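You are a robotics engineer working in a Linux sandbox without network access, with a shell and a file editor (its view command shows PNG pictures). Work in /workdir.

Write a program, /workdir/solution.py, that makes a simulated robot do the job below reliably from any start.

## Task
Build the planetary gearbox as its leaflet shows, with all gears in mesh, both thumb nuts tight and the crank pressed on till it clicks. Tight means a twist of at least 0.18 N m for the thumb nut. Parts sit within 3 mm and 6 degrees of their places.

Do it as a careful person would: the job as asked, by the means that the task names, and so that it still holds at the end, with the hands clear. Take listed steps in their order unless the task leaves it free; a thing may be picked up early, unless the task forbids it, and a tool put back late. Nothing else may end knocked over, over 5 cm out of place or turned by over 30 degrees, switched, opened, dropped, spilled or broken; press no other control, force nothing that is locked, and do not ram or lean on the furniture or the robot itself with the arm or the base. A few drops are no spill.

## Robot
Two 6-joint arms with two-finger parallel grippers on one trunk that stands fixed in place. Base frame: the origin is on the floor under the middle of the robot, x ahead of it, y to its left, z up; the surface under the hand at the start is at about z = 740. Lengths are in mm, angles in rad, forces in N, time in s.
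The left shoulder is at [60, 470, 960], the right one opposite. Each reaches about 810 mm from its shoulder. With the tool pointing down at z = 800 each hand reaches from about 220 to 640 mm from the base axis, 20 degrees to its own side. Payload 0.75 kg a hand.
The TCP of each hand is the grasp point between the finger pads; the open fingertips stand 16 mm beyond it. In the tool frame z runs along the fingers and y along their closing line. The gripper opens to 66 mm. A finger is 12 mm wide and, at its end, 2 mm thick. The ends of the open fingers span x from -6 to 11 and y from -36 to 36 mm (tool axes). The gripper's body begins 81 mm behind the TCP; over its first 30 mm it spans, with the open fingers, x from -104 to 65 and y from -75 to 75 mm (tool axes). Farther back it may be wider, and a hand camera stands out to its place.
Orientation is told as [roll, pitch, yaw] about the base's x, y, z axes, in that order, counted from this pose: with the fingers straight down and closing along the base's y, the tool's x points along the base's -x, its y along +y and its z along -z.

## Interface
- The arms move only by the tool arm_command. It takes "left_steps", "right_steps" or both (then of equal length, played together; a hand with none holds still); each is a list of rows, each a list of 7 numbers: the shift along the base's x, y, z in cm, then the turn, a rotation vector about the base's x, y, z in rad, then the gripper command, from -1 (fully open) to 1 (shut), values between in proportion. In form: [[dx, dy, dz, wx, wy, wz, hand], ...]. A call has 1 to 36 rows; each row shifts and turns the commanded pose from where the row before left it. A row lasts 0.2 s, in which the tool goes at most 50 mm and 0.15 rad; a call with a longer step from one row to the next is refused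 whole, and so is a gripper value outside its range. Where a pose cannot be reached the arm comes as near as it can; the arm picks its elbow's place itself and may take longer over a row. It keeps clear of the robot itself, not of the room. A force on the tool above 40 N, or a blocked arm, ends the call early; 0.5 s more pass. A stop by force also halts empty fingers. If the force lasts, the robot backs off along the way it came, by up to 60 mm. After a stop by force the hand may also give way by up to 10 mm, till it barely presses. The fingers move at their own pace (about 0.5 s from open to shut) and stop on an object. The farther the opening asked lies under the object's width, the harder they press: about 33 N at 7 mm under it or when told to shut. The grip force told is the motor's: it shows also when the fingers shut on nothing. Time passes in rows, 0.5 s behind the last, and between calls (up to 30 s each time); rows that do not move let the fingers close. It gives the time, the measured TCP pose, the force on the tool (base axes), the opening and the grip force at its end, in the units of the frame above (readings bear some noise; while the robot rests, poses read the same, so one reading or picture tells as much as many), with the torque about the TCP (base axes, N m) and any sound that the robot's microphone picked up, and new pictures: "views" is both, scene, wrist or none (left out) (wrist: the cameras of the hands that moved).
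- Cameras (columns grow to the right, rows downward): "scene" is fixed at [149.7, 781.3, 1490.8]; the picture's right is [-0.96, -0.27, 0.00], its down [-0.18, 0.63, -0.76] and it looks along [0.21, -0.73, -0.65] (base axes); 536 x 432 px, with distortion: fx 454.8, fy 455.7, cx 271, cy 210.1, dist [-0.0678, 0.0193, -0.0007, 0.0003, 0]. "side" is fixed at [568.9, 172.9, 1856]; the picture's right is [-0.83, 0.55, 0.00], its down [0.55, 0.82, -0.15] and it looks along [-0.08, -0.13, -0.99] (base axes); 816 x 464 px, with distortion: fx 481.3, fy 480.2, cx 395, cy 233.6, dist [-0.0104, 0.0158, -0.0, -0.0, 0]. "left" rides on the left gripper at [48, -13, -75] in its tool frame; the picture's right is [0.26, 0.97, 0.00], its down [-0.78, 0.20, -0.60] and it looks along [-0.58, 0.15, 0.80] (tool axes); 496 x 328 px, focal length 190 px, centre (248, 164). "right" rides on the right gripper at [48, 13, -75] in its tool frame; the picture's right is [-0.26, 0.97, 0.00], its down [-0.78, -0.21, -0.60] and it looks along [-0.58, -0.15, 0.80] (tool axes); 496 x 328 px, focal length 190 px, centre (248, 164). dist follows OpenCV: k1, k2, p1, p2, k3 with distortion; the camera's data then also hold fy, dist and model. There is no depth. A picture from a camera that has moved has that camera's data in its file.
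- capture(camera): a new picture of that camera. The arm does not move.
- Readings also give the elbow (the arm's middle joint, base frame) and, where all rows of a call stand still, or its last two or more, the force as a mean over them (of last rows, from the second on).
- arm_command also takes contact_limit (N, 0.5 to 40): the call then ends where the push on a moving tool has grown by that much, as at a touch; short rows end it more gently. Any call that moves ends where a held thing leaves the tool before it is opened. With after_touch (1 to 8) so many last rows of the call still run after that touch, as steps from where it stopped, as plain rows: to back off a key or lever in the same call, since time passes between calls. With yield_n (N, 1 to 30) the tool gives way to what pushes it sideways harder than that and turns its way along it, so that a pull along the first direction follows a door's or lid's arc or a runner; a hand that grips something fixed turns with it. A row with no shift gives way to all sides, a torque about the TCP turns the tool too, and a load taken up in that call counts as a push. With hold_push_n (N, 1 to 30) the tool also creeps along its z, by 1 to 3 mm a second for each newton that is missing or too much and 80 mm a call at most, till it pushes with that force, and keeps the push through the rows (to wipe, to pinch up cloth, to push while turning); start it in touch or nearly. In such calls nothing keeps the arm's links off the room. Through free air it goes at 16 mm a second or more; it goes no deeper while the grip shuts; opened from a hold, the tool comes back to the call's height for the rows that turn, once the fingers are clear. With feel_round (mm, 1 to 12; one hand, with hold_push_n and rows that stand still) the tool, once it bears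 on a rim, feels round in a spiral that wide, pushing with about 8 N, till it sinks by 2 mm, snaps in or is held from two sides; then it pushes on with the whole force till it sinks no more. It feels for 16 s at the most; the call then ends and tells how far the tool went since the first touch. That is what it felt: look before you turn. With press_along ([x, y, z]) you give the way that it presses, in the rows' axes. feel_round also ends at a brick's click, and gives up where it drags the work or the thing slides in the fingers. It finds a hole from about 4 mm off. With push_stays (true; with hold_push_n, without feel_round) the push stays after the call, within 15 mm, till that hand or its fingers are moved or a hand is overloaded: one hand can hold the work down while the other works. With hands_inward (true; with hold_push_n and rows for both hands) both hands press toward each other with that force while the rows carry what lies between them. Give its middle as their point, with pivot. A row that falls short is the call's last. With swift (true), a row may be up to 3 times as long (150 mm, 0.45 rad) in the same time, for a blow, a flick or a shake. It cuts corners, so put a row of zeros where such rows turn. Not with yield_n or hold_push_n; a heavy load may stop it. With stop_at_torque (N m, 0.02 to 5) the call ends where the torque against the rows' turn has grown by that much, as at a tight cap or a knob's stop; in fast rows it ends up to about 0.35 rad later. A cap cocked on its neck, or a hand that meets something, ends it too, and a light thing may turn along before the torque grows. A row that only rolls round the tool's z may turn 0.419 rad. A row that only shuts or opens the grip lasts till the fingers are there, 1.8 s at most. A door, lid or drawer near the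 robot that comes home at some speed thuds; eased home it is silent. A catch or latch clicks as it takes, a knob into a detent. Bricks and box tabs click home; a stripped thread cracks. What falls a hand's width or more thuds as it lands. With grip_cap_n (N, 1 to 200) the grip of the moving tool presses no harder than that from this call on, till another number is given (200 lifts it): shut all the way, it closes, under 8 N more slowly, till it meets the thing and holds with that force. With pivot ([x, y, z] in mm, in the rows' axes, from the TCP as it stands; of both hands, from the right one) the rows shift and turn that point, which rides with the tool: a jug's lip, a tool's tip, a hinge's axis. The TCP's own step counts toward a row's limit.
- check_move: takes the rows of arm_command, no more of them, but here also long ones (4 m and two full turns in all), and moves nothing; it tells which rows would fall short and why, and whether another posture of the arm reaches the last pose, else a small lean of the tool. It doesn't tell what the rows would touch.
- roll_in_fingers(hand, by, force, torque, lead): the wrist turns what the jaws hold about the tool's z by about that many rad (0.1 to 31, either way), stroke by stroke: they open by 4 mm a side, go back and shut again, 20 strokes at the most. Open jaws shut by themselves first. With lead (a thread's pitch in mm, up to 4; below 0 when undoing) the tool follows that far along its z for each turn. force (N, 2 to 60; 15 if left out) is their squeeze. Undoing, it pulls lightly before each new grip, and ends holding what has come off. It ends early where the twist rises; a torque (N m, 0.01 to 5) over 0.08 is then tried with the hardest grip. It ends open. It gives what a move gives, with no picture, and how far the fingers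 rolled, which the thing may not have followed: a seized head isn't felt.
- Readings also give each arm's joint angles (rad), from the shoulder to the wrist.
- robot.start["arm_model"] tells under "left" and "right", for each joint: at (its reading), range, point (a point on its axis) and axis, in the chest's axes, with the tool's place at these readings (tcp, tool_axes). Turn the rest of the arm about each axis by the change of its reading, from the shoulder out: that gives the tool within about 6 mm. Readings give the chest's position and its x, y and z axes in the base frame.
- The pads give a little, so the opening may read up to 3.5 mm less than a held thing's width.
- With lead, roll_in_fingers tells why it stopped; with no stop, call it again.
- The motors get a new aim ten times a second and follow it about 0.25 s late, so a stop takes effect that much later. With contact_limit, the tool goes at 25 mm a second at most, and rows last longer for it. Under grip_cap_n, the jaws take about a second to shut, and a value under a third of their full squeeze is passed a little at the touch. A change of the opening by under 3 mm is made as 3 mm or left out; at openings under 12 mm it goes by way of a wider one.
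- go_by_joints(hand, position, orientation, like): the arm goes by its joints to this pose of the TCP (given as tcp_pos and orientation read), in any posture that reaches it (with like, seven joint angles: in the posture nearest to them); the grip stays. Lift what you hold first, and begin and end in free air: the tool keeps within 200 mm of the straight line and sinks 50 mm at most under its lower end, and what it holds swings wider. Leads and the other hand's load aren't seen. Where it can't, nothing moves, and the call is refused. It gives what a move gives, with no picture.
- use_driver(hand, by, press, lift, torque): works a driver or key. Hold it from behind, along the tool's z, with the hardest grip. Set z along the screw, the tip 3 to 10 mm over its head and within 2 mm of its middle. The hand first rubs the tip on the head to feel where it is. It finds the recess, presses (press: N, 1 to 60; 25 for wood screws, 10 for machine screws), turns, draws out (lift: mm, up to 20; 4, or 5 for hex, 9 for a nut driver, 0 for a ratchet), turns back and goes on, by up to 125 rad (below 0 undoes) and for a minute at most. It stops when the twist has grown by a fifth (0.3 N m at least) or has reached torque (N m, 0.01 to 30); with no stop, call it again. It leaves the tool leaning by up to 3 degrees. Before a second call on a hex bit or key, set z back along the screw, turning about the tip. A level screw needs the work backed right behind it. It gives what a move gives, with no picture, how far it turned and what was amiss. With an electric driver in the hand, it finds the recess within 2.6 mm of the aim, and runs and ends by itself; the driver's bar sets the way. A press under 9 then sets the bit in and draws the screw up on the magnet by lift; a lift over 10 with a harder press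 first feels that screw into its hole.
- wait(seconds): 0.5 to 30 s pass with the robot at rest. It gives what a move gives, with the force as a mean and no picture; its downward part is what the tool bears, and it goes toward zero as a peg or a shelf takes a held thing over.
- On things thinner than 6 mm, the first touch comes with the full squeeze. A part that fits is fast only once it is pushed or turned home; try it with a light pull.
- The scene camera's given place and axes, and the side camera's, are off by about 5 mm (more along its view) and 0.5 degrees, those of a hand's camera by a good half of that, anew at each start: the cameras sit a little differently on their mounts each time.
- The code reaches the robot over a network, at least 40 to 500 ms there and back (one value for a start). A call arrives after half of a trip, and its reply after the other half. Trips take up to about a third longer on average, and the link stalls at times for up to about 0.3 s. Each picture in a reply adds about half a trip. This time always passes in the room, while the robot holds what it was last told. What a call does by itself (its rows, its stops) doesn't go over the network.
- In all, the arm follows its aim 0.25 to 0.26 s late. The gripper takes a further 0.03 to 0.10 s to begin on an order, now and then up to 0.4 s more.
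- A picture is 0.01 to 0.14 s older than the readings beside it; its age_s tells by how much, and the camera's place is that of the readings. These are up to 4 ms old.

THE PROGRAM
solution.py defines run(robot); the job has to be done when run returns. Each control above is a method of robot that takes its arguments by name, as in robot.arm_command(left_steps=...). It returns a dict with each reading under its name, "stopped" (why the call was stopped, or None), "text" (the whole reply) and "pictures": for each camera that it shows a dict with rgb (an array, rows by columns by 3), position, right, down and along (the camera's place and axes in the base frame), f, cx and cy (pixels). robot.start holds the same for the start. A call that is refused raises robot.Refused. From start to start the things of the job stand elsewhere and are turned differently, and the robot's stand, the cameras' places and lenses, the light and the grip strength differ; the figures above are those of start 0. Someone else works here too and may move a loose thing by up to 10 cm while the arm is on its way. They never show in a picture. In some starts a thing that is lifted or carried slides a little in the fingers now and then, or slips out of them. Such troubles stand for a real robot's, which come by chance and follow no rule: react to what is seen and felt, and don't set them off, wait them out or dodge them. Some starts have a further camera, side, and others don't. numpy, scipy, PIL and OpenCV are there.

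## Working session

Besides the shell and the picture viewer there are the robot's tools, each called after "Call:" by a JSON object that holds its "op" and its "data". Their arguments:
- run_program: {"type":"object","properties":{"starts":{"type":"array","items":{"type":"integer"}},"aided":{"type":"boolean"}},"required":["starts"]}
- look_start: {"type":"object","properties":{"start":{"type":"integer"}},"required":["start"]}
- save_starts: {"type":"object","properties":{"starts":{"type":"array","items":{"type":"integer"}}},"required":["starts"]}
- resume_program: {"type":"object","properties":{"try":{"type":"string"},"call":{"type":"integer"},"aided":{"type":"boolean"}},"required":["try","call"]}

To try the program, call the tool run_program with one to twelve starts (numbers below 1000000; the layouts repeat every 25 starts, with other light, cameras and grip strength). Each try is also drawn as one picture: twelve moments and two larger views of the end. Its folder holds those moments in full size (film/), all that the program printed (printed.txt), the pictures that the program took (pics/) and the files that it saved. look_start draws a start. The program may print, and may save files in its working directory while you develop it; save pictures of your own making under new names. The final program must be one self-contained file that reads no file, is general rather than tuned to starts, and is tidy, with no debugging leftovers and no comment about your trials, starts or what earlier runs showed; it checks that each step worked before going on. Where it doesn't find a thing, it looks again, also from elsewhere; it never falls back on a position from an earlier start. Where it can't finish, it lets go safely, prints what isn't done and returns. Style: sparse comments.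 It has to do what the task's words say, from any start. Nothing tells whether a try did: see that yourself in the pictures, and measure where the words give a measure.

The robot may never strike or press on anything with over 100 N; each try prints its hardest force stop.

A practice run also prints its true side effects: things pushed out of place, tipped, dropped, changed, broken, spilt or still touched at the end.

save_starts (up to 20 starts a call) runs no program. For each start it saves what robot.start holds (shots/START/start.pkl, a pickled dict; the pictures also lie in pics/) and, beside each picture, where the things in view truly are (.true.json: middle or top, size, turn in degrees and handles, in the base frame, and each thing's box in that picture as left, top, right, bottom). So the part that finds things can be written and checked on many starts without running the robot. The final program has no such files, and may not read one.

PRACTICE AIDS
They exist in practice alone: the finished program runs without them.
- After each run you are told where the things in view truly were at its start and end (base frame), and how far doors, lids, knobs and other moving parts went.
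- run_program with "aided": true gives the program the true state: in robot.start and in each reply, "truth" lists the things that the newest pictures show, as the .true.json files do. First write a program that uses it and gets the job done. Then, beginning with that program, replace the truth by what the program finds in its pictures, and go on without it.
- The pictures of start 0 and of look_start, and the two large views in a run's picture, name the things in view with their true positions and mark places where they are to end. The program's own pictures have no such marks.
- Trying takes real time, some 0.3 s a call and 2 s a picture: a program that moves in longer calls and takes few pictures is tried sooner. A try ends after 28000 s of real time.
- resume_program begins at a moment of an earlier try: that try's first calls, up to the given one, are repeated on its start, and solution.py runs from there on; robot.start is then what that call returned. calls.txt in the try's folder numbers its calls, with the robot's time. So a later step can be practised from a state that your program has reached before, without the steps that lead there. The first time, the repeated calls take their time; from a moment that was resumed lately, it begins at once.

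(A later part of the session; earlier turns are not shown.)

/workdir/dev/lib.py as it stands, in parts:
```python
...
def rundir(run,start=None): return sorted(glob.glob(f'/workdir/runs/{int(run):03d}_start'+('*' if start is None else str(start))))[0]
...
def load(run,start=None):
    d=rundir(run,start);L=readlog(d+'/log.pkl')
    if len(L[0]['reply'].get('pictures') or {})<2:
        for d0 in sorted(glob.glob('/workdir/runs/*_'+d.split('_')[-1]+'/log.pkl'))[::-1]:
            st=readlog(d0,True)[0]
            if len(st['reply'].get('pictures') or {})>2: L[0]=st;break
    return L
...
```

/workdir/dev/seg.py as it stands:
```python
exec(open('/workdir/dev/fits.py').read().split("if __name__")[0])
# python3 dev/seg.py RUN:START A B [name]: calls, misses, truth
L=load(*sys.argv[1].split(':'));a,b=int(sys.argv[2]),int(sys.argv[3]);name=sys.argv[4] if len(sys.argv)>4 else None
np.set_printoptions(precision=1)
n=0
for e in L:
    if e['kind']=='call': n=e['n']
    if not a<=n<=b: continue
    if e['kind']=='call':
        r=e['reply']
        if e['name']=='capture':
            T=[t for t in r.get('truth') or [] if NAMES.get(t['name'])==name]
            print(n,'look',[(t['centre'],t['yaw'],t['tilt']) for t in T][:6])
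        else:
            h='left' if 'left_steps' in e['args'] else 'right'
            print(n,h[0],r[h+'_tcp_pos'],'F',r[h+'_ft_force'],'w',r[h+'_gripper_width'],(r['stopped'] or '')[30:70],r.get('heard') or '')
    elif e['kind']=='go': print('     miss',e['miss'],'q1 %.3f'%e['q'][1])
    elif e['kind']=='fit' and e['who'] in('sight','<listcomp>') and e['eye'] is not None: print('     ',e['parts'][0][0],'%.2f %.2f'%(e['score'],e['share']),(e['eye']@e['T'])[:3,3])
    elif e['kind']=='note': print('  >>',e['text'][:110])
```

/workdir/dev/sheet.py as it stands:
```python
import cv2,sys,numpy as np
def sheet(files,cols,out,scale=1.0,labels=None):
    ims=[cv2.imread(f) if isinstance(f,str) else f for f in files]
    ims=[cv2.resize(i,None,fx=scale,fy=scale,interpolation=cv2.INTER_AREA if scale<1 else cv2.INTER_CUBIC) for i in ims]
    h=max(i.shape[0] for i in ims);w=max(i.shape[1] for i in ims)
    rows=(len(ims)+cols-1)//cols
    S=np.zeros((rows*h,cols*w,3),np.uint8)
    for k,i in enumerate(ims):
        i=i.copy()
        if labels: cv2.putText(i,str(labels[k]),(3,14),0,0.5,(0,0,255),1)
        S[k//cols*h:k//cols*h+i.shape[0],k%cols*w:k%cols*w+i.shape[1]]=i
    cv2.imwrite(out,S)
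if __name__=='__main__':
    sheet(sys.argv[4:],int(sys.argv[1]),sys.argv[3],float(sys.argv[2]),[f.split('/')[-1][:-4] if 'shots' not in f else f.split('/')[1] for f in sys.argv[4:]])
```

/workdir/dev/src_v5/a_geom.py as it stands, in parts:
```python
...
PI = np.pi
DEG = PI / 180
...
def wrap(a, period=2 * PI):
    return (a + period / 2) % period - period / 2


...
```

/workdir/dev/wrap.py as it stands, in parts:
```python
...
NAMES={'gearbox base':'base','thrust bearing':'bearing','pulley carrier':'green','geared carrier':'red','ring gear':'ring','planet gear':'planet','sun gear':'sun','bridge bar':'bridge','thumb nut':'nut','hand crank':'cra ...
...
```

```bash
cd /workdir; cat dev/show.py | head -40; python3 dev/seg.py 40:24 515 542 | cut -c1-220; cat src/c_parts.py
```

```text
exec(open('/workdir/dev/lib.py').read())
# show.py m|r RUN:START n... : pictures with the best fit of each kind drawn
def grab(rs,ns):
    f=open(rundir(*rs.split(':'))+'/log.pkl','rb');S={};F={};n=0
    while n<=max(ns):
        try: e=pickle.load(f)
        except EOFError: break
        if e['kind']=='call':
            n=e['n']
            if n in ns and e['name']=='capture': S[n]=e
        if e['kind']=='fit' and n in ns:
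            k=(n,e['parts'][0][0])
            if k not in F or e['score']>F[k]['score']: F[k]=e
    return S,F
if __name__=='__main__':
    ims=[];lab=[];sc=float(os.environ.get('SC',1.3));rs=None;jobs=[]
    for a in sys.argv[2:]:
        if ':' in a: jobs.append((a,[]))
        else: jobs[-1][1].append(int(a))
    for rs,ns in jobs:
        S,F=grab(rs,ns)
        for n in S:
            pic=Picture(S[n]['reply']['pictures'][S[n]['args']['camera']])
            items=[(SHAPES[nm],f['T']@p) for (m,_),f in F.items() if m==n for nm,p in f['parts']] if sys.argv[1]=='m' else []
            ims.append(overlay(pic,items,box=sc));lab.append(f'{rs} {n}')
    sheet(ims,2,'/workdir/dev/v/a.png',labels=lab)
515 r [350.0, 19.4, 837.0] F [1.7, 2.4, 1.3] w 32.2  
     miss [-0.  -1.5 -0.3] q1 0.913
516 r [349.2, 21.6, 836.6] F [-0.1, 1.1, 2.0] w 32.2  
     miss [-0.8  0.7 -0.7] q1 0.920
517 r [350.4, 20.1, 838.9] F [1.4, 1.5, 2.2] w 32.2  
     miss [ 0.4 -0.8  1.6] q1 0.913
518 r [349.4, 19.4, 834.5] F [-4.3, -7.6, 0.2] w 32.2  
     miss [-0.6 -1.5 -2.8] q1 0.922
519 r [350.5, 21.4, 837.8] F [-1.1, -2.0, 1.8] w 32.2  
     miss [0.5 0.5 0.5] q1 0.920
520 look []
521 r [349.8, 20.5, 837.6] F [-1.9, -3.1, 0.7] w 32.2  
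     miss [-0.5 -0.5  0.3] q1 0.911
522 r [349.0, 19.0, 835.4] F [-4.8, -7.2, 0.8] w 32.2  
     miss [-1.3 -2.  -1.9] q1 0.922
523 r [350.0, 19.3, 834.6] F [-4.2, -7.0, 0.0] w 32.2  
     miss [-0.3 -1.7 -2.7] q1 0.923
524 r [351.0, 22.8, 840.0] F [-2.9, -3.6, 1.3] w 32.2  
     miss [0.7 1.8 2.7] q1 0.922
525 r [351.0, 21.4, 838.8] F [1.7, 1.8, 1.5] w 32.2  
     miss [0.7 0.4 1.5] q1 0.915
526 r [350.5, 21.3, 839.4] F [1.9, 1.3, 2.1] w 32.2  
     miss [0.2 0.3 2.1] q1 0.912
527 r [351.1, 21.4, 837.8] F [0.6, 1.8, 1.8] w 32.2  
     miss [0.8 0.4 0.5] q1 0.921
528 r [350.0, 20.8, 829.2] F [-0.2, -2.1, 1.6] w 32.2  
     miss [-0.3 -0.2 -0.6] q1 0.932
529 r [350.1, 21.6, 828.6] F [-1.0, -2.1, 8.1] w 32.2  
     miss [-0.2  0.6  6.3] q1 0.933
  >> [529] lower planet short 3.8 miss [ 0.2 -0.6] F [-1.  -2.1  8.1]
  >> [529] inserted planet [ 0.  -0.7 10.8]
530 r [349.7, 20.3, 830.1] F [-3.6, -6.2, -1.9] w 32.2  
531 r [350.4, 21.6, 830.0] F [3.7, 6.4, -0.7] w 38.1  
532 r [349.2, 19.1, 890.5] F [-0.2, -0.5, -2.7] w 38.1  
     miss [-1.3 -2.6  2.6] q1 0.879
533 look []
  >> [533] stands planet 10.7 False score 0.39 [-1.6 -2.1] [351.0, 17.0, 810.0] yaw -3.0 tilt 21 z [797.0, 823.0]
534 r [351.3, 21.7, 834.2] F [0.5, -0.3, 1.6] w 38.1  
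     miss [ 0.5 -0.2  5.1] q1 0.929
535 r [349.4, 18.9, 825.8] F [3.4, 4.9, 0.9] w 38.1  
     miss [-1.4 -3.  -3.3] q1 0.928
536 r [349.0, 19.3, 829.1] F [-0.3, -2.7, 0.9] w 38.1  
     miss [-1.8 -2.6  0. ] q1 0.927
537 r [348.5, 19.6, 829.1] F [-3.7, -5.9, 0.9] w 0.0  
538 r [348.0, 18.9, 825.7] F [5.9, 10.9, -2.4] w 0.0  
539 r [348.1, 19.7, 825.8] F [1.5, 1.7, 1.0] w 46.8  
540 r [347.2, 18.1, 873.8] F [1.4, 1.5, -3.6] w 46.8  
     miss [-1.  -1.7  3. ] q1 0.874
  >> [540] TROUBLE the planet wasn't gripped
541 r [363.6, -13.5, 977.0] F [2.5, 4.8, -1.0] w 65.8  
     miss [-0.4 -1.9  4.5] q1 0.660
542 look []


# ---------------------------------------------------------------- the parts

STUD_X, STUD_TOP = 62.0, 92.0
PLATE = np.array([77.3, 54.3])
PINS = np.array([polar(30, k * 2 * PI / 3) for k in range(3)])
CARRIERS = ("green", "red")


def cuboid(x, y, z0, z1):
    return slab([(-x, -y), (x, -y), (x, y), (-x, y)], z0, z1)


def teeth(height):
    return around(tooth(11.5, 17.1, 2.2, 0.6, height, 1.4, 0.9), 12)


def carrier_arms(z0, z1):
    return around(slab([(5, -12), (5, 12), (37.3, -6.3), (37.3, 6.3)], z0, z1), 3)


def at_pins(z0, z1):
    return [(x, y, 5, z0, z1) for x, y, _ in PINS]


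def at_studs(r, z0, z1):
    return [(x, 0, r, z0, z1) for x in (-STUD_X, STUD_X)]


SHAPES = dict(
    base=Shape(None, [*at_studs(8.6, 10, 31), *at_studs(2.5, 31, 82), *at_studs(2.5, 82, STUD_TOP), (0, 0, 4.8, 10, 65)],
               [cuboid(*PLATE, 4, 10)], spacing=2.5),
    bearing=Shape(None, [(0, 0, 11.8, 0, 3.1), (0, 0, 10.6, 3.1, 5.9), (0, 0, 11.8, 5.9, 9)],
                  bores=[(0, 0, 5.3, 0, 8), (0, 0, 6, 8, 9)], spacing=1.0),
    planet=Shape("yellow", [(0, 0, 12, 0, 14)], teeth(14), [(0, 0, 5.2, 0, 14)], spacing=1.3),
    ring=Shape("blue", [(0, 0, 54.5, 0, 20), *at_studs(8.3, 0, 20)], around(tooth(48.3, 43, 3.1, 0.7, 20, 1.8, 0.6), 36),
               [(0, 0, 47.8, 0, 20), *at_studs(3.9, 0, 20)], spacing=2.2),
    green=Shape("green", [(0, 0, 23.7, 0, 12), (0, 0, 16, 12, 17)], carrier_arms(12, 17), [(0, 0, 5.2, 0, 17)], at_pins(17, 29)),
    red=Shape("red", [(0, 0, 12, 0, 15), (0, 0, 16, 15, 20)], carrier_arms(15, 20) + teeth(16), [(0, 0, 5.2, 0, 20)], at_pins(20, 32.2)),
    sun=Shape(None, [(0, 0, 12, 0, 15), (0, 0, 9, 15, 25), (0, 0, 6, 25, 36)], teeth(15), spacing=1.3),
    bridge=Shape("glossy black", [], [cuboid(72, 18, 0, 8)], [(0, 0, 9.5, 0, 8), *at_studs(3.2, 0, 8)], spacing=2.0),
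    nut=Shape("glossy black", [(0, 0, 12.5, 4, 14)], [], [(0, 0, 3.3, 0, 14)], [(0, 0, 8, 0, 4)], spacing=1.0),
    crank=Shape("orange", [(0, 0, 12, 0, 11.5), (34.2, 0, 8.2, 0, 7.8), (34.2, 0, 7, 7.8, 30.4)],
                [slab([(8, -8.4), (8, 8.4), (34.2, -8.2), (34.2, 8.2)], 0, 7.8)], [(0, 0, 6.4, 0, 11.5)], spacing=1.2))
PERIOD = dict(base=PI, bearing=0, planet=PI / 6, ring=PI, green=2 * PI / 3, red=2 * PI / 3, sun=PI / 6, bridge=PI, nut=0, crank=2 * PI)
COUNT = dict(base=1, bearing=1, planet=6, ring=2, green=1, red=1, sun=1, bridge=1, nut=2, crank=1)
# How the parts can lie on the table: upright, but the crank also on either side.
RESTS = {name: [np.eye(4)] for name in SHAPES}
RESTS["crank"] += [pose([0, 0, 12], rot_y(6.8 * DEG) @ rot([side * 92 * DEG, 0, 0])) for side in (-1, 1)]
```

```bash
cd /workdir; python3 dev/show.py r 40:24 520 533 542 745 749
```

```text
(no output)
```

View /workdir/dev/v/a.png

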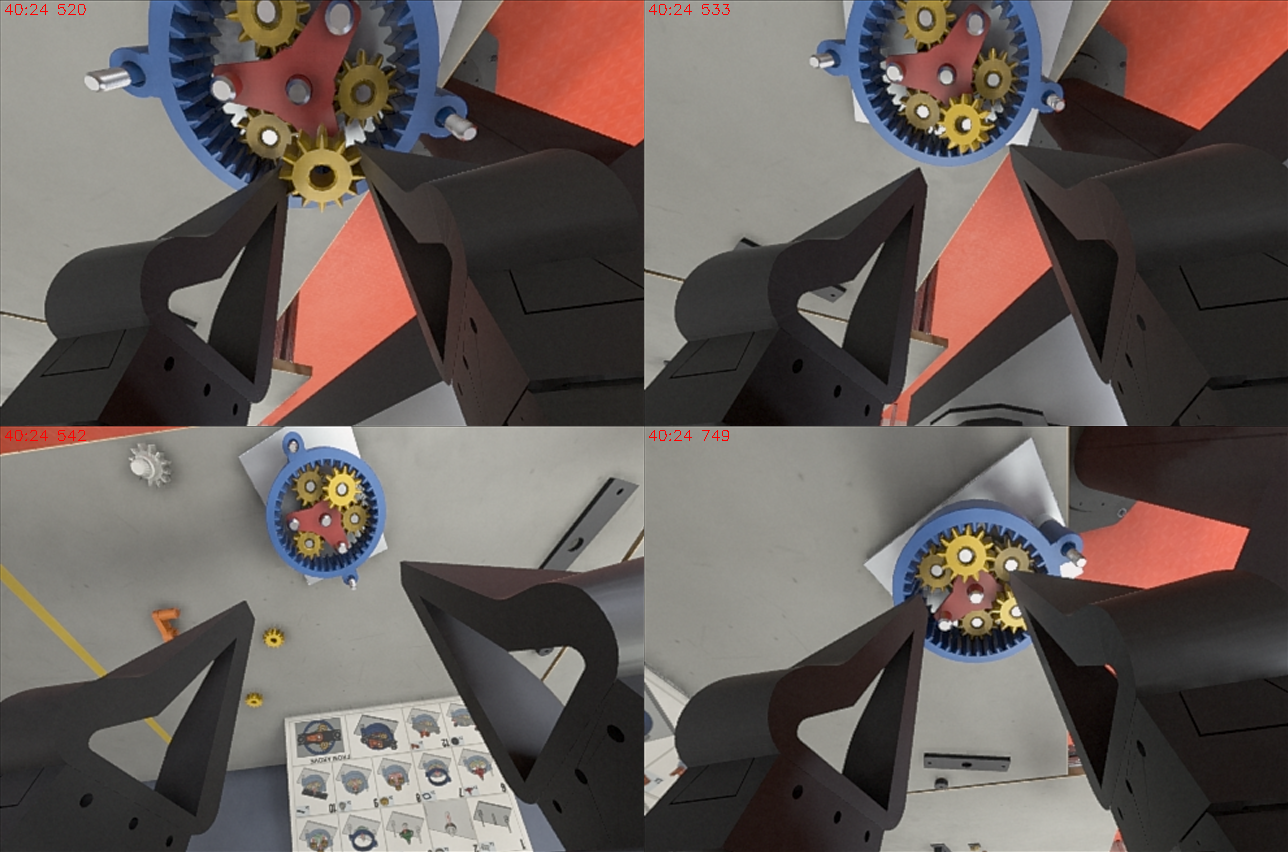

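```bash
cd /workdir; grep -v reaim runs/040_start11/notes.txt | cut -c1-200 | sed -n '/STEP 13/,$p'; python3 dev/seg.py 40:11 470 482 | cut -c1-220
```

```text
[450] STEP 13 the sun
[460] pick sun right lean 0 at [ 336.9 -157.6  739.5] w 16.5 cost 1.0
[478] lower sun short 13.8 miss [-1.8 -1.9] F [ 1.2  3.3 12.3]
[479] feel ['the right tool went since the first touch: [0.1, 0.1, -1.4]'] True
[485] slid sun [ 2.1  0.1 -0.8] [ 0.5 -7.  -1.9]
[492] lower sun short 12.4 miss [-0.1 -1.1] F [-0.1 -0.1 11.3]
[493] feel ['the right tool went since the first touch: [4.1, 1.5, -4.2]'] True
[496] slid sun [ 0.2 -0.  -1.1] [-0.4 15.1 -0.8]
[506] lower sun short 13.6 miss [-1.2 -1.8] F [-0.2 -2.2  8.4]
[507] feel ['the right tool went since the first touch: [2.9, 4.7, -0.7]'] True
[521] lower sun short 10.5 miss [-1.4 -2.5] F [ 0.6 -0.7 10.7]
[522] feel ['the right tool went since the first touch: [1.3, -1.1, 0.3]'] True
[527] slid sun [-0.5 -0.3 -0.8] [-1.7 -5.8 -0. ]
[541] lower sun short 13.2 miss [-0.9 -1.8] F [-1.8 -1.9  8.4]
[542] STOP stopped in row 5 (right hand): it sank and bears again, or is held from two sides; the commanded pose is now the measured one
[542] feel ['the right tool went since the first touch: [-1.5, -1.7, -12.7]'] False
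[542] inserted sun [-0.4  0.5  0.3]
[546] stands sun -0.7 True score 0.78 [ 0.4 -0.2] [345.0, 1.0, 814.0] yaw 45.0 tilt 0 z [796.0, 832.0]
[546] STEP 14 the bridge
[559] pick bridge left lean 0 at [364.1 156.3 740.3] w 34.8 cost 1.3
[574] lower bridge short -0.6 miss [0.  0.3] F [-1.2 -0.7  7.7]
[574] inserted bridge [-0.2 -0.3 -0.5]
[578] stands bridge 0.1 True score 0.85 [0.1 0.4] [345.0, 1.0, 815.0] yaw 20.0 tilt 0 z [811.0, 819.0]
[578] STEP 15 the nut
[589] pick nut left lean 0 at [379.9 413.7 739.9] w 24.6 cost 1.1
[598] lower nut short -1.8 miss [-0.4 -0.1] F [-1.   0.8  2.5]
[598] inserted nut [ 0.4 -0.   4.2]
[602] stands nut 3.9 True score 0.79 [-0.   0.1] [404.0, 22.0, 832.0] yaw -156.0 tilt 0 z [825.0, 839.0]
[727] tighten 0.31 drag 0.06
[731] STEP 16 the nut
[739] pick nut left lean 0 at [521.6 174.1 739.6] w 24.4 cost 1.2
[750] lower nut short -1.4 miss [-0.  -0.1] F [0.1 0.1 5.3]
[750] inserted nut [0.1 0.1 4.6]
[754] stands nut 5.2 True score 0.74 [ 0.1 -0.2] [286.0, -11.0, 832.0] yaw -124.0 tilt 0 z [825.0, 839.0]
[855] TROUBLE the base isn't where it was
[859] stands nut -0.1 True score 0.61 [-0.1  0. ] [274.0, -1.0, 826.0] yaw -140.0 tilt 0 z [819.0, 833.0]
[900] search 17 []
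[926] tighten 0.31 drag 0.03
[930] STEP 17 the crank
[945] pick crank right lean -44 at [ 503.6 -174.5  753.1] w 52.6 cost 5.3
[952] lower crank short -0.1 miss [-2.9 -1.8] F [-2.5 -2.2  3.2]
[955] put [ 455.  -219.2  743.7]
[967] pick crank right lean 0 at [ 459.1 -216.   740.1] w 22.8 cost 1.3
[980] lower crank short -0.1 miss [-0.1  0.7] F [-3.7 -7.8  3.8]
[980] inserted crank [-0.1 -0.7  1. ]
[984] stands crank 1.7 True score 0.71 [-0.8  0.3] None
[1004] lower None short 0.9 miss [-0.3 -0.8] F [-1.1 -0.1  7. ]
[1009] heard snap [ 2.9  5.7 24.1]
470 r [343.4, 14.3, 847.8] F [0.9, 1.1, 1.6] w 16.5  
     miss [0.2 0.7 1.3] q1 0.810
471 look []
472 r [345.1, 12.9, 846.9] F [0.0, 0.5, 1.3] w 16.5  
     miss [ 1.3 -0.3  0.3] q1 0.821
473 r [344.4, 11.5, 847.9] F [-0.6, -2.5, 1.7] w 16.5  
     miss [ 0.6 -1.7  1.3] q1 0.814
474 r [345.5, 13.3, 849.0] F [1.7, 1.8, 2.0] w 16.5  
     miss [1.7 0.  2.3] q1 0.814
475 r [344.3, 13.0, 846.8] F [0.7, 2.1, 1.1] w 16.5  
     miss [ 0.5 -0.3  0.2] q1 0.815
476 r [343.7, 13.3, 847.4] F [0.8, 0.4, 1.4] w 16.5  
     miss [-0.1  0.1  0.9] q1 0.819
477 r [345.1, 14.7, 842.1] F [2.5, 3.8, 8.3] w 16.5  
     miss [1.4 1.3 2.5] q1 0.824
478 r [345.4, 15.3, 842.0] F [1.2, 3.3, 12.3] w 16.5  
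     miss [1.8 1.9 7.9] q1 0.821
  >> [478] lower sun short 13.8 miss [-1.8 -1.9] F [ 1.2  3.3 12.3]
479 r [345.5, 15.5, 840.3] F [-4.9, -7.2, 7.0] w 16.5  
  >> [479] feel ['the right tool went since the first touch: [0.1, 0.1, -1.4]'] True
480 r [347.3, 8.8, 854.0] F [-0.7, -1.1, -3.1] w 16.5  
     miss [  1.4  -6.5 -16.2] q1 0.824
481 r [349.9, 6.5, 855.1] F [0.8, 1.7, 2.0] w 16.5  
  >> [481] reaim [  4.7  -4.5 -12.1]
     miss [  4.5  -4.7 -11.9] q1 0.821
482 look []
```

```bash
cd /workdir; grep -h "lower sun\|lower planet short [0-9]\|lower red\|lower ring\|lower bridge\|lower crank" runs/03[25]_*/notes.txt runs/040_start{6,13}/notes.txt | awk '{print $3, $5}' | sort | awk '{a[$1]=a[$1]" "$2} END{for(k in a) print k":"a[k]}'; cat dev/rel.py; cat dev/lib.py
```

```text
red: -0.0 -0.2 -0.2 -0.4 -0.5 -0.5 -0.6 -0.7 -0.7 -0.7 -0.8 -0.8 -0.9 -1.1 -1.2 0.2 0.5 0.7 1.2 26.6
ring: -0.2 -0.2 -0.3 -0.4 -0.5 -0.6 -1.0 -1.3 0.1 0.3 0.5 0.5 0.5 0.6 0.6 0.8 0.8 0.9 0.9 1.1 1.1 1.2 1.2 1.3 1.3 13.7 37.2 38.3 39.0 51.5 58.2
sun: -0.1 -0.3 -0.7 -1.2 -1.5 -1.6 -1.7 0.3 11.5 11.5 11.6 11.6 12.0 12.2 7.0
crank: -0.1 -0.3 -0.3 -0.3 -0.4 -0.4 -0.5 -0.6 -0.6 -0.6 -0.7 -0.8 -0.8 -0.9 -1.3 -1.4 0.1 0.1 0.1 0.3 0.4 0.5 0.6 1.1 1.1 1.2 2.6 2.8
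bridge: -0.0 -0.2 -0.3 -0.4 -0.4 -0.4 -0.5 -0.5 -0.6 -0.7 -0.8 -0.9 0.0 0.0 0.1 0.1 0.1 0.2 0.3 0.5 0.5 0.7 0.7 0.9 1.7 120.1 15.8 19.9 20.0 20.3 20.3 20.8
planet: 0.0 0.0 0.0 0.0 0.1 0.1 0.1 0.1 0.2 0.2 0.2 0.2 0.3 0.3 0.4 0.6 0.6 0.6 0.6 0.7 0.7 0.7 0.8 0.8 0.9 0.9 1.0 1.0 1.3 1.3 1.6 1.7 2.4 2.5 2.7 2.7 2.8 2.9 2.9 3.1 3.3 3.5 3.5 3.6 3.7 3.9 3.9 4.1 4.4 4.5 4.7 5.7 5.7 5.7 5.8 5.9 5.9 6.4 6.5 6.8 6.9 68.5 7.0 7.1 7.3 7.3 7.7 7.8 7.9 8.0 8.5 8.9 8.9 9.0
exec(open('/workdir/dev/lib.py').read())
np.set_printoptions(precision=1)
# rel.py part RUN:START...: estimated and true offset of the held part on the base at the last look before lowering
name=sys.argv[1]
for rs in sys.argv[2:]:
    f=open(rundir(*rs.split(':'))+'/log.pkl','rb');cur=None;last=None
    while True:
        try: e=pickle.load(f)
        except EOFError: break
        if e['kind']=='call' and e['name']=='capture':
            cur=dict(n=e['n'],truth=e['reply'].get('truth') or [],hold=[],base=[],cam=e['args']['camera'])
        elif e['kind']=='fit' and cur and e['parts'][0][0]==name and e['who'] in('check_hold','<genexpr>') and e['spread'][0]>=1: cur['hold'].append(e)
        elif e['kind']=='fit' and cur and e['parts'][0][0]=='base': cur['base'].append(e)
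        elif e['kind']=='note' and f'lower {name}' in e['text'] and cur and cur['hold'] and cur['base']:
            h=cur['hold'][0];s=max(cur['hold'][1:],key=lambda e:e['score']);b=max(cur['base'],key=lambda e:e['score'])
            u=s if s['score']>max(h['score']+.1,.4) else h
            P=u['T']@u['parts'][0][1];D=inv(b['T'])@P;C=u['mount']@P
            tb=[t for t in cur['truth'] if NAMES.get(t['name'])=='base'];tp=[t for t in cur['truth'] if NAMES.get(t['name'])==name]
            if not tb or not tp: continue
            tb=tb[0];tp=max(tp,key=lambda t:t['centre'][2])
            Wb=b['eye']@b['T'];Wp=b['eye']@P;mid=(SHAPES[name].low+SHAPES[name].high)/2
            est=apply(Wp,mid)-Wb[:3,3];tr=np.array(tp['centre'])-[*tb['centre'][:2],740]
            per=PERIOD[name] or 1e-9
            print(rs,cur['n'],cur['cam'][0],'in tool',C[:2,3],'yaw %4.0f'%(wrap(yaw_of(C),PI)/DEG),'sc %.2f/%.2f sh %.2f b %.2f'%(h['score'],s['score'],h['share'],b['score']),'err',est-tr,'yawerr %.1f'%(wrap(yaw_of(Wp)-yaw_of(Wb)-(tp['yaw']-tb['yaw'])*DEG,min(per,PI))/DEG),e['text'].split('short')[1].split('F')[0])
import sys,glob,pickle,os,time,json
sys.path.insert(0,'/workdir/dev')
exec(''.join(open(f).read() for f in sorted(glob.glob('/workdir/src/[a-z]_*.py'))))
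from sheet import sheet
np.set_printoptions(precision=2,suppress=True,linewidth=200)
_s=open('/workdir/dev/ov.py').read()
exec(_s[_s.index('NAMES='):_s.index('def dark_free')])
def rundir(run,start=None): return sorted(glob.glob(f'/workdir/runs/{int(run):03d}_start'+('*' if start is None else str(start))))[0]
def readlog(path,first=False):
    L=[];f=open(path,'rb')
    while True:
        try: e=pickle.load(f)
        except (EOFError,pickle.UnpicklingError): return L
        if isinstance(e,list): return e
        L.append(e)
        if first: return L
def load(run,start=None):
    d=rundir(run,start);L=readlog(d+'/log.pkl')
    if len(L[0]['reply'].get('pictures') or {})<2:
        for d0 in sorted(glob.glob('/workdir/runs/*_'+d.split('_')[-1]+'/log.pkl'))[::-1]:
            st=readlog(d0,True)[0]
            if len(st['reply'].get('pictures') or {})>2: L[0]=st;break
    return L
class Fake:
    def __init__(s,start): s.start=start
def replay(L):
    """arms and the pictures they took"""
    st=L[0]['reply'];arms={h:Arm(Fake(st),h) for h in('left','right')}
    for h,a in arms.items(): a.find_mount([st['pictures'][h]])
    pics=[]
    for e in L:
        if e['kind']=='call':
            r=e['reply']
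            if 'left_tcp_pos' in r:
                for a in arms.values(): a.take(r)
            for h in arms:
                if h in (r.get('pictures') or {}):
                    p=arms[h].view(r['pictures'][h]);p.truth=r.get('truth');p.n=e['n'];pics.append(p)
    return arms,pics
def masked(pic):
    im=pic.raw[:,:,::-1].astype(np.uint8).copy()
    cs,_=cv2.findContours((pic.free<.5).astype(np.uint8),cv2.RETR_LIST,cv2.CHAIN_APPROX_SIMPLE)
    cv2.drawContours(im,cs,-1,(255,0,255),1);return im
```

```bash
cd /workdir; grep "sun" runs/03[25]_*/notes.txt runs/040_start{6,13}/notes.txt | grep "lower\|inserted\|slid\|TROUBLE" | cut -c6-120; cat > dev/sunph.py <<'E'
exec(open('/workdir/dev/lib.py').read())
np.set_printoptions(precision=1)
for rs in sys.argv[1:]:
    f=open(rundir(*rs.split(':'))+'/log.pkl','rb');tr=None
    while True:
        try: e=pickle.load(f)
        except EOFError: break
        if e['kind']=='call' and e['name']=='capture': tr=e['reply'].get('truth') or [];n=e['n']
        if e['kind']=='note' and ('lower sun' in e['text'] or 'stands sun' in e['text']) and tr:
            g=lambda nm:[t for t in tr if NAMES.get(t['name'])==nm]
            b=g('base')[0];s=g('sun');r=g('red')
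            P=[t for t in g('planet') if t['centre'][2]>795]
            out=[]
            if not s: continue
            s=s[0]
            for p in P:
                a=np.degrees(np.arctan2(p['centre'][1]-b['centre'][1],p['centre'][0]-b['centre'][0]))
                out.append((round(float(wrap((s['yaw']+p['yaw']-2*a-15)*DEG,PI/6)/DEG),1),round(float(wrap((p['yaw']-b['yaw']-15+2*(a-b['yaw']))*DEG,PI/6)/DEG),1)))
            print(rs,n,'sun off',np.array(s['centre'][:2])-b['centre'][:2],'tilt',s['tilt'],'sun-4c',r and round(float(wrap((s['yaw']-b['yaw']-4*(r[0]['yaw']-b['yaw']))*DEG,PI/6)/DEG),1),'mesh,ring',out,e['text'][:40])
E
python3 dev/sunph.py 40:11 40:6 40:13 35:10 35:12 35:14 35:22 35:13 35:11 2>&1 | cut -c1-200
```

```text
032_start4/notes.txt:[80] lower sun short -1.5 miss [-0.6 -0.3] F [-3.1  4.7  7.2]
032_start4/notes.txt:[638] lower sun short -1.6 miss [-1.1 -0.4] F [-3.4  7.1  1.7]
032_start4/notes.txt:[638] inserted sun [ 1.2 -0.2 -1.6]
032_start5/notes.txt:[623] lower sun short 12.0 miss [-2.8  2. ] F [ 1.4 -0.7 12.3]
032_start5/notes.txt:[624] inserted sun [-0.2  0.5 -1.3]
032_start7/notes.txt:[575] lower sun short -1.2 miss [-0.2 -0.4] F [ 0.9  1.8 -2.7]
032_start7/notes.txt:[575] inserted sun [ 0.4  0.1 -1.1]
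032_start8/notes.txt:[681] lower sun short -1.7 miss [-0.1 -1. ] F [-4.8 -5.6  1.6]
032_start8/notes.txt:[681] inserted sun [ 0.5  1.  -1.6]
032_start9/notes.txt:[525] TROUBLE the sun isn't where it was
032_start9/notes.txt:[595] lower sun short 11.6 miss [-2.1 -2.8] F [ 1.6  1.9 10.3]
032_start9/notes.txt:[596] inserted sun [ 2.1 -0.2 -1.9]
035_start10/notes.txt:[795] lower sun short 11.5 miss [-1.2 -2.6] F [ 0.4  0.8 10.1]
035_start10/notes.txt:[813] lower sun short 11.5 miss [-1.6 -2.3] F [ 2.2  2.5 11.6]
035_start10/notes.txt:[814] inserted sun [ 0.4  0.2 -1.5]
035_start12/notes.txt:[901] lower sun short 12.2 miss [-1.4 -1.4] F [ 2.   3.1 12.3]
035_start12/notes.txt:[902] inserted sun [ 1.   3.5 -1.2]
035_start14/notes.txt:[618] lower sun short 11.6 miss [-1.3 -1.5] F [ 0.2 -1.9  9.9]
035_start14/notes.txt:[619] inserted sun [ 0.6  0.8 -2.1]
035_start22/notes.txt:[694] lower sun short 0.3 miss [-1.5 -1. ] F [-5.5 -2.9  9.8]
035_start22/notes.txt:[721] lower sun short 7.0 miss [-0.5 -1.2] F [-5.8 -7.6  8.5]
035_start22/notes.txt:[722] inserted sun [-0.5  0.7 -1. ]
035_start6/notes.txt:[627] lower sun short -0.7 miss [-0.6 -0.9] F [-0.2 -0.9  5.5]
035_start6/notes.txt:[627] inserted sun [ 0.9  0.7 -0.7]
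040_start6/notes.txt:[610] lower sun short -0.1 miss [-0.7 -0.9] F [-2.  -4.5  3.8]
040_start6/notes.txt:[610] inserted sun [ 1.2  0.8 -0.1]
040_start13/notes.txt:[444] slid sun [ 3.1 -0.3 -1.7] [-0.5  3.7 -3.7]
040_start13/notes.txt:[453] lower sun short -0.3 miss [-0.6  0.2] F [2.5 0.6 7.1]
040_start13/notes.txt:[453] inserted sun [ 0.2 -0.6 -0.3]
40:11 471 sun off [1. 2.] tilt 2 sun-4c 0.0 mesh,ring [(8.9, 5.1), (-2.8, 4.8), (4.0, 4.0)] [478] lower sun short 13.8 miss [-1.8 -1
40:11 489 sun off [0. 1.] tilt 1 sun-4c 1.0 mesh,ring [(4.2, 0.8), (-9.0, -2.0), (6.2, 2.8)] [492] lower sun short 12.4 miss [-0.1 -1
40:11 500 sun off [0. 3.] tilt 2 sun-4c -7.0 mesh,ring [(-5.8, 2.8), (-12.3, -4.7), (2.6, 0.4)] [506] lower sun short 13.6 miss [-1.2 -1
40:11 517 sun off [1. 2.] tilt 7 sun-4c 2.0 mesh,ring [(5.2, 0.8), (-5.0, 1.0), (2.4, 1.6)] [521] lower sun short 10.5 miss [-1.4 -2
40:11 532 sun off [0. 2.] tilt 3 sun-4c 4.0 mesh,ring [(3.6, -1.6), (-3.4, -2.6), (3.6, 2.4)] [541] lower sun short 13.2 miss [-0.9 -1
40:11 546 sun off [0. 0.] tilt 0 sun-4c 1.0 mesh,ring [(1.4, -0.4), (-0.4, -0.6), (3.6, 1.4)] [546] stands sun -0.7 True score 0.78 [ 
40:6 607 sun off [-1. -1.] tilt 1 sun-4c 0.0 mesh,ring [(3.5, 0.5), (-2.5, -3.5), (0.4, 1.6)] [610] lower sun short -0.1 miss [-0.7 -0
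40:6 614 sun off [0. 0.] tilt 0 sun-4c 0.0 mesh,ring [(2.5, -0.5), (-0.5, -1.5), (-0.6, 0.6)] [614] stands sun -0.4 True score 0.67 [ 
40:13 450 sun off [-2.  0.] tilt 3 sun-4c -0.0 mesh,ring [(-0.5, -1.5), (5.6, 0.4), (-3.0, 5.0)] [453] lower sun short -0.3 miss [-0.6  0
40:13 457 sun off [0. 1.] tilt 0 sun-4c -0.0 mesh,ring [(0.9, -4.9), (4.6, -0.6), (-4.0, 4.0)] [457] stands sun -2.6 True score 0.74 [-
35:10 790 sun off [1. 0.] tilt 1 sun-4c -4.0 mesh,ring [(4.1, -0.1), (-6.4, -1.6), (-2.6, 0.6)] [795] lower sun short 11.5 miss [-1.2 -2
35:10 811 sun off [0. 0.] tilt 0 sun-4c 4.0 mesh,ring [(0.2, -4.2), (-1.4, -0.6), (7.6, 2.4)] [813] lower sun short 11.5 miss [-1.6 -2
35:10 818 sun off [0. 1.] tilt 0 sun-4c 12.0 mesh,ring [(7.6, -3.6), (1.4, -5.4), (-4.9, 2.9)] [818] stands sun -1.5 [353.0, -5.0, 814.
35:12 894 sun off [ 2. -2.] tilt 0 sun-4c 4.0 mesh,ring [(0.0, -0.0), (-1.2, -2.8), (10.6, -2.6)] [901] lower sun short 12.2 miss [-1.4 -1
35:12 906 sun off [0. 0.] tilt 0 sun-4c 1.0 mesh,ring [(-4.7, -0.3), (3.8, 1.2), (0.1, 2.9)] [906] stands sun -0.4 None
35:14 612 sun off [2. 2.] tilt 1 sun-4c -3.0 mesh,ring [(2.9, 4.1), (3.8, 5.2), (-1.2, 4.2)] [618] lower sun short 11.6 miss [-1.3 -1
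35:14 623 sun off [0. 0.] tilt 0 sun-4c 1.0 mesh,ring [(-3.1, -1.9), (1.7, 3.3), (1.5, -0.5)] [623] stands sun -2.8 [354.0, 4.0, 814.0
35:22 691 sun off [ 143. -198.] tilt 1 sun-4c 1.0 mesh,ring [(0.8, -5.8), (-2.6, -2.4), (3.2, -6.2)] [694] lower sun short 0.3 miss [-1.5 -1.
35:22 718 sun off [1. 1.] tilt 1 sun-4c 4.0 mesh,ring [(3.8, -5.8), (0.4, -2.4), (6.2, -6.2)] [721] lower sun short 7.0 miss [-0.5 -1.
35:22 726 sun off [0. 0.] tilt 0 sun-4c 4.0 mesh,ring [(0.6, -4.6), (0.4, -2.4), (2.6, -2.6)] [726] stands sun -3.0 [370.0, -5.0, 814.
```

```bash
cd /workdir; nproc; free -g | head -2; python3 dev/seg.py 40:11 828 860 base | cut -c1-200
```

```text
2
               total        used        free      shared  buff/cache   available
Mem:               3           0           1           0           1           3
828 l [276.9, -0.2, 840.8] F [-0.3, 0.2, 1.9] w 38.9  
     miss [-1.   1.2 -1.9] q1 0.705
829 l [277.2, -0.3, 841.3] F [-0.2, 1.2, 1.6] w 38.9  
     miss [-0.7  1.2 -1.4] q1 0.709
830 l [278.4, -0.2, 842.5] F [-1.3, 1.8, 1.2] w 38.9  
     miss [ 0.5  1.2 -0.2] q1 0.707
831 l [277.4, -0.5, 842.3] F [-0.6, 2.0, 0.8] w 38.9  
     miss [-0.5  1.  -0.4] q1 0.707
832 l [278.7, -1.8, 843.5] F [-0.6, -1.0, 1.2] w 38.9  
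     miss [ 0.8 -0.4  0.8] q1 0.705
833 l [277.2, -1.7, 842.3] F [-1.1, 1.0, 1.9] w 38.9  
     miss [-0.7 -0.2 -0.4] q1 0.708
834 l [277.2, -0.8, 842.4] F [0.4, 0.9, -1.1] w 38.9  
835 l [277.5, -0.6, 842.4] F [0.2, -1.3, 0.0] w 24.6  
836 l [275.0, -0.8, 842.4] F [-0.6, -0.2, -0.6] w 24.6  
837 l [275.6, -0.9, 842.2] F [-0.8, -0.6, -0.4] w 24.6  
838 l [275.5, -0.9, 842.1] F [-0.1, 0.5, 1.1] w 24.6  
839 l [274.9, -0.6, 842.3] F [-0.2, 0.6, -0.4] w 38.5  
840 l [274.6, 0.4, 845.9] F [1.6, -2.2, -2.0] w 38.5  
     miss [-0.2  1.  -0.4] q1 0.704
841 l [278.2, 0.3, 843.7] F [1.1, -2.9, -1.2] w 38.5  
842 l [281.0, -0.1, 845.6] F [0.5, -1.7, -1.2] w 38.5  
     miss [ 3.1  1.3 -1.1] q1 0.701
843 look [([336.0, 11.0, 786.0], 16.0, 0)]
844 l [276.9, -0.1, 843.3] F [2.1, -0.6, 2.6] w 38.5  
     miss [0.6 1.2 0.3] q1 0.701
845 l [276.3, -0.1, 843.1] F [0.3, -0.2, 1.8] w 38.5  
     miss [0.  1.2 0.1] q1 0.701
846 l [276.5, -0.8, 842.9] F [0.0, 0.4, 1.2] w 38.5  
     miss [ 0.2  0.5 -0.1] q1 0.701
847 l [276.6, 0.3, 843.0] F [1.3, -1.9, -0.7] w 38.5  
848 l [276.4, 0.4, 843.0] F [0.3, 0.3, 0.5] w 23.2  
849 l [273.7, 1.6, 842.5] F [0.4, 1.3, 0.5] w 23.1  the torque grew by the amount asked; th 
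850 l [273.6, 1.6, 842.4] F [0.2, -0.1, -0.4] w 23.1  
851 l [273.2, 1.3, 842.6] F [1.0, -0.5, 0.2] w 39.1  
852 l [272.1, 2.6, 844.2] F [0.6, -2.4, -1.8] w 39.1  
     miss [-1.   1.3 -2.4] q1 0.699
853 l [275.2, -0.3, 842.8] F [-0.2, 2.9, -0.5] w 39.1  
854 l [275.4, 0.2, 843.1] F [-2.0, 5.2, -0.7] w 39.1  
     miss [-0.8  1.4 -3.9] q1 0.699
855 look [([335.0, 13.0, 786.0], 13.0, 0)]
  >> [855] TROUBLE the base isn't where it was
856 l [333.7, 13.8, 976.6] F [-5.1, 7.6, -2.3] w 66.0  
     miss [-1.1  1.5  0.1] q1 0.674
857 look [([335.0, 13.0, 786.0], 13.0, 0)]
858 l [274.0, 2.3, 874.7] F [-0.3, 1.5, 0.8] w 66.0  
     miss [ 0.  -0.8 -1.1] q1 0.654
859 look [([335.0, 13.0, 786.0], 13.0, 0)]
  >> [859] stands nut -0.1 True score 0.61 [-0.1  0. ] [274.0, -1.0, 826.0] yaw -140.0 tilt 0 z [819.0, 833.0]
860 l [263.8, 428.2, 926.1] F [3.4, -1.2, -0.5] w 66.0  
     miss [ 0.2 -0.4 -1. ] q1 -0.391
```

```bash
cd /workdir; cat > dev/bs.py <<'E'
exec(open('/workdir/dev/lib.py').read())
# best base-fit score of each look, by step
for rs in sys.argv[1:]:
    f=open(rundir(*rs.split(':'))+'/log.pkl','rb');S={};step='';out=[]
    while True:
        try: e=pickle.load(f)
        except EOFError: break
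        if e['kind']=='note' and 'STEP' in e['text']: step=e['text'].split('STEP')[1]
        if e['kind']=='fit' and e['who']=='match_gearbox': S.setdefault(step,{}).setdefault(e['n'],[]).append(e['score'])
    print(rs)
    for k,v in S.items(): print(k,' '.join('%d%s'%(100*max(s),'*%d'%len(s) if len(s)>8 else '') for s in v.values()))
E
python3 dev/bs.py 40:11 40:13; python3 dev/show.py m 40:11 843 855
```

```text
40:11
 2 the bearing 80 75 73 78
 3 the green 82 74 78 80
 4 the ring 82 85 85 78
 5 the planet 73 70 67 72
 6 the planet 64 62 60 68
 7 the planet 66 59 57 73
 8 the red 69 69 69 70
 9 the ring 75 74 73 65
 10 the planet 40*61 43*61 39*61 47
 11 the planet 50 46*61 46*61 51
 12 the planet 58 57 56 59
 13 the sun 49 48 50 48 53 48 53 52 53 53 53 51 54 56 55 56
 14 the bridge 63 56 56 57
 15 the nut 66 68 69 68 67 59 60 60 63 64 63 62 60 60
 16 the nut 67 65 65 65 63 64 63 61 61 63 63 64 36*301 70 66 60 59 61 58
 17 the crank 59 56 55 57 58 56 56
40:13
 2 the bearing 79 78 79 82
 3 the green 82 81 81 79
 4 the ring 76 77 80 73
 5 the planet 73 64 62 76
 6 the planet 74 64 59 74
 7 the planet 75 70 69 75
 8 the red 65 67 70 72
 9 the ring 73 70 70 66
 10 the planet 60 58 59 59
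 11 the planet 49 47 47 57
 12 the planet 48 46*61 43*61 52
 13 the sun 60 60 59 58
 14 the bridge 66 59 58 59
 15 the nut 64 63 64 63 62 65 61 61 63 63 69 68 67 68
 16 the nut 68 68 67 67 69 63 49 58 64 68 65 64 65 75 68
 17 the crank 62 64 65 62 64 62 61
```

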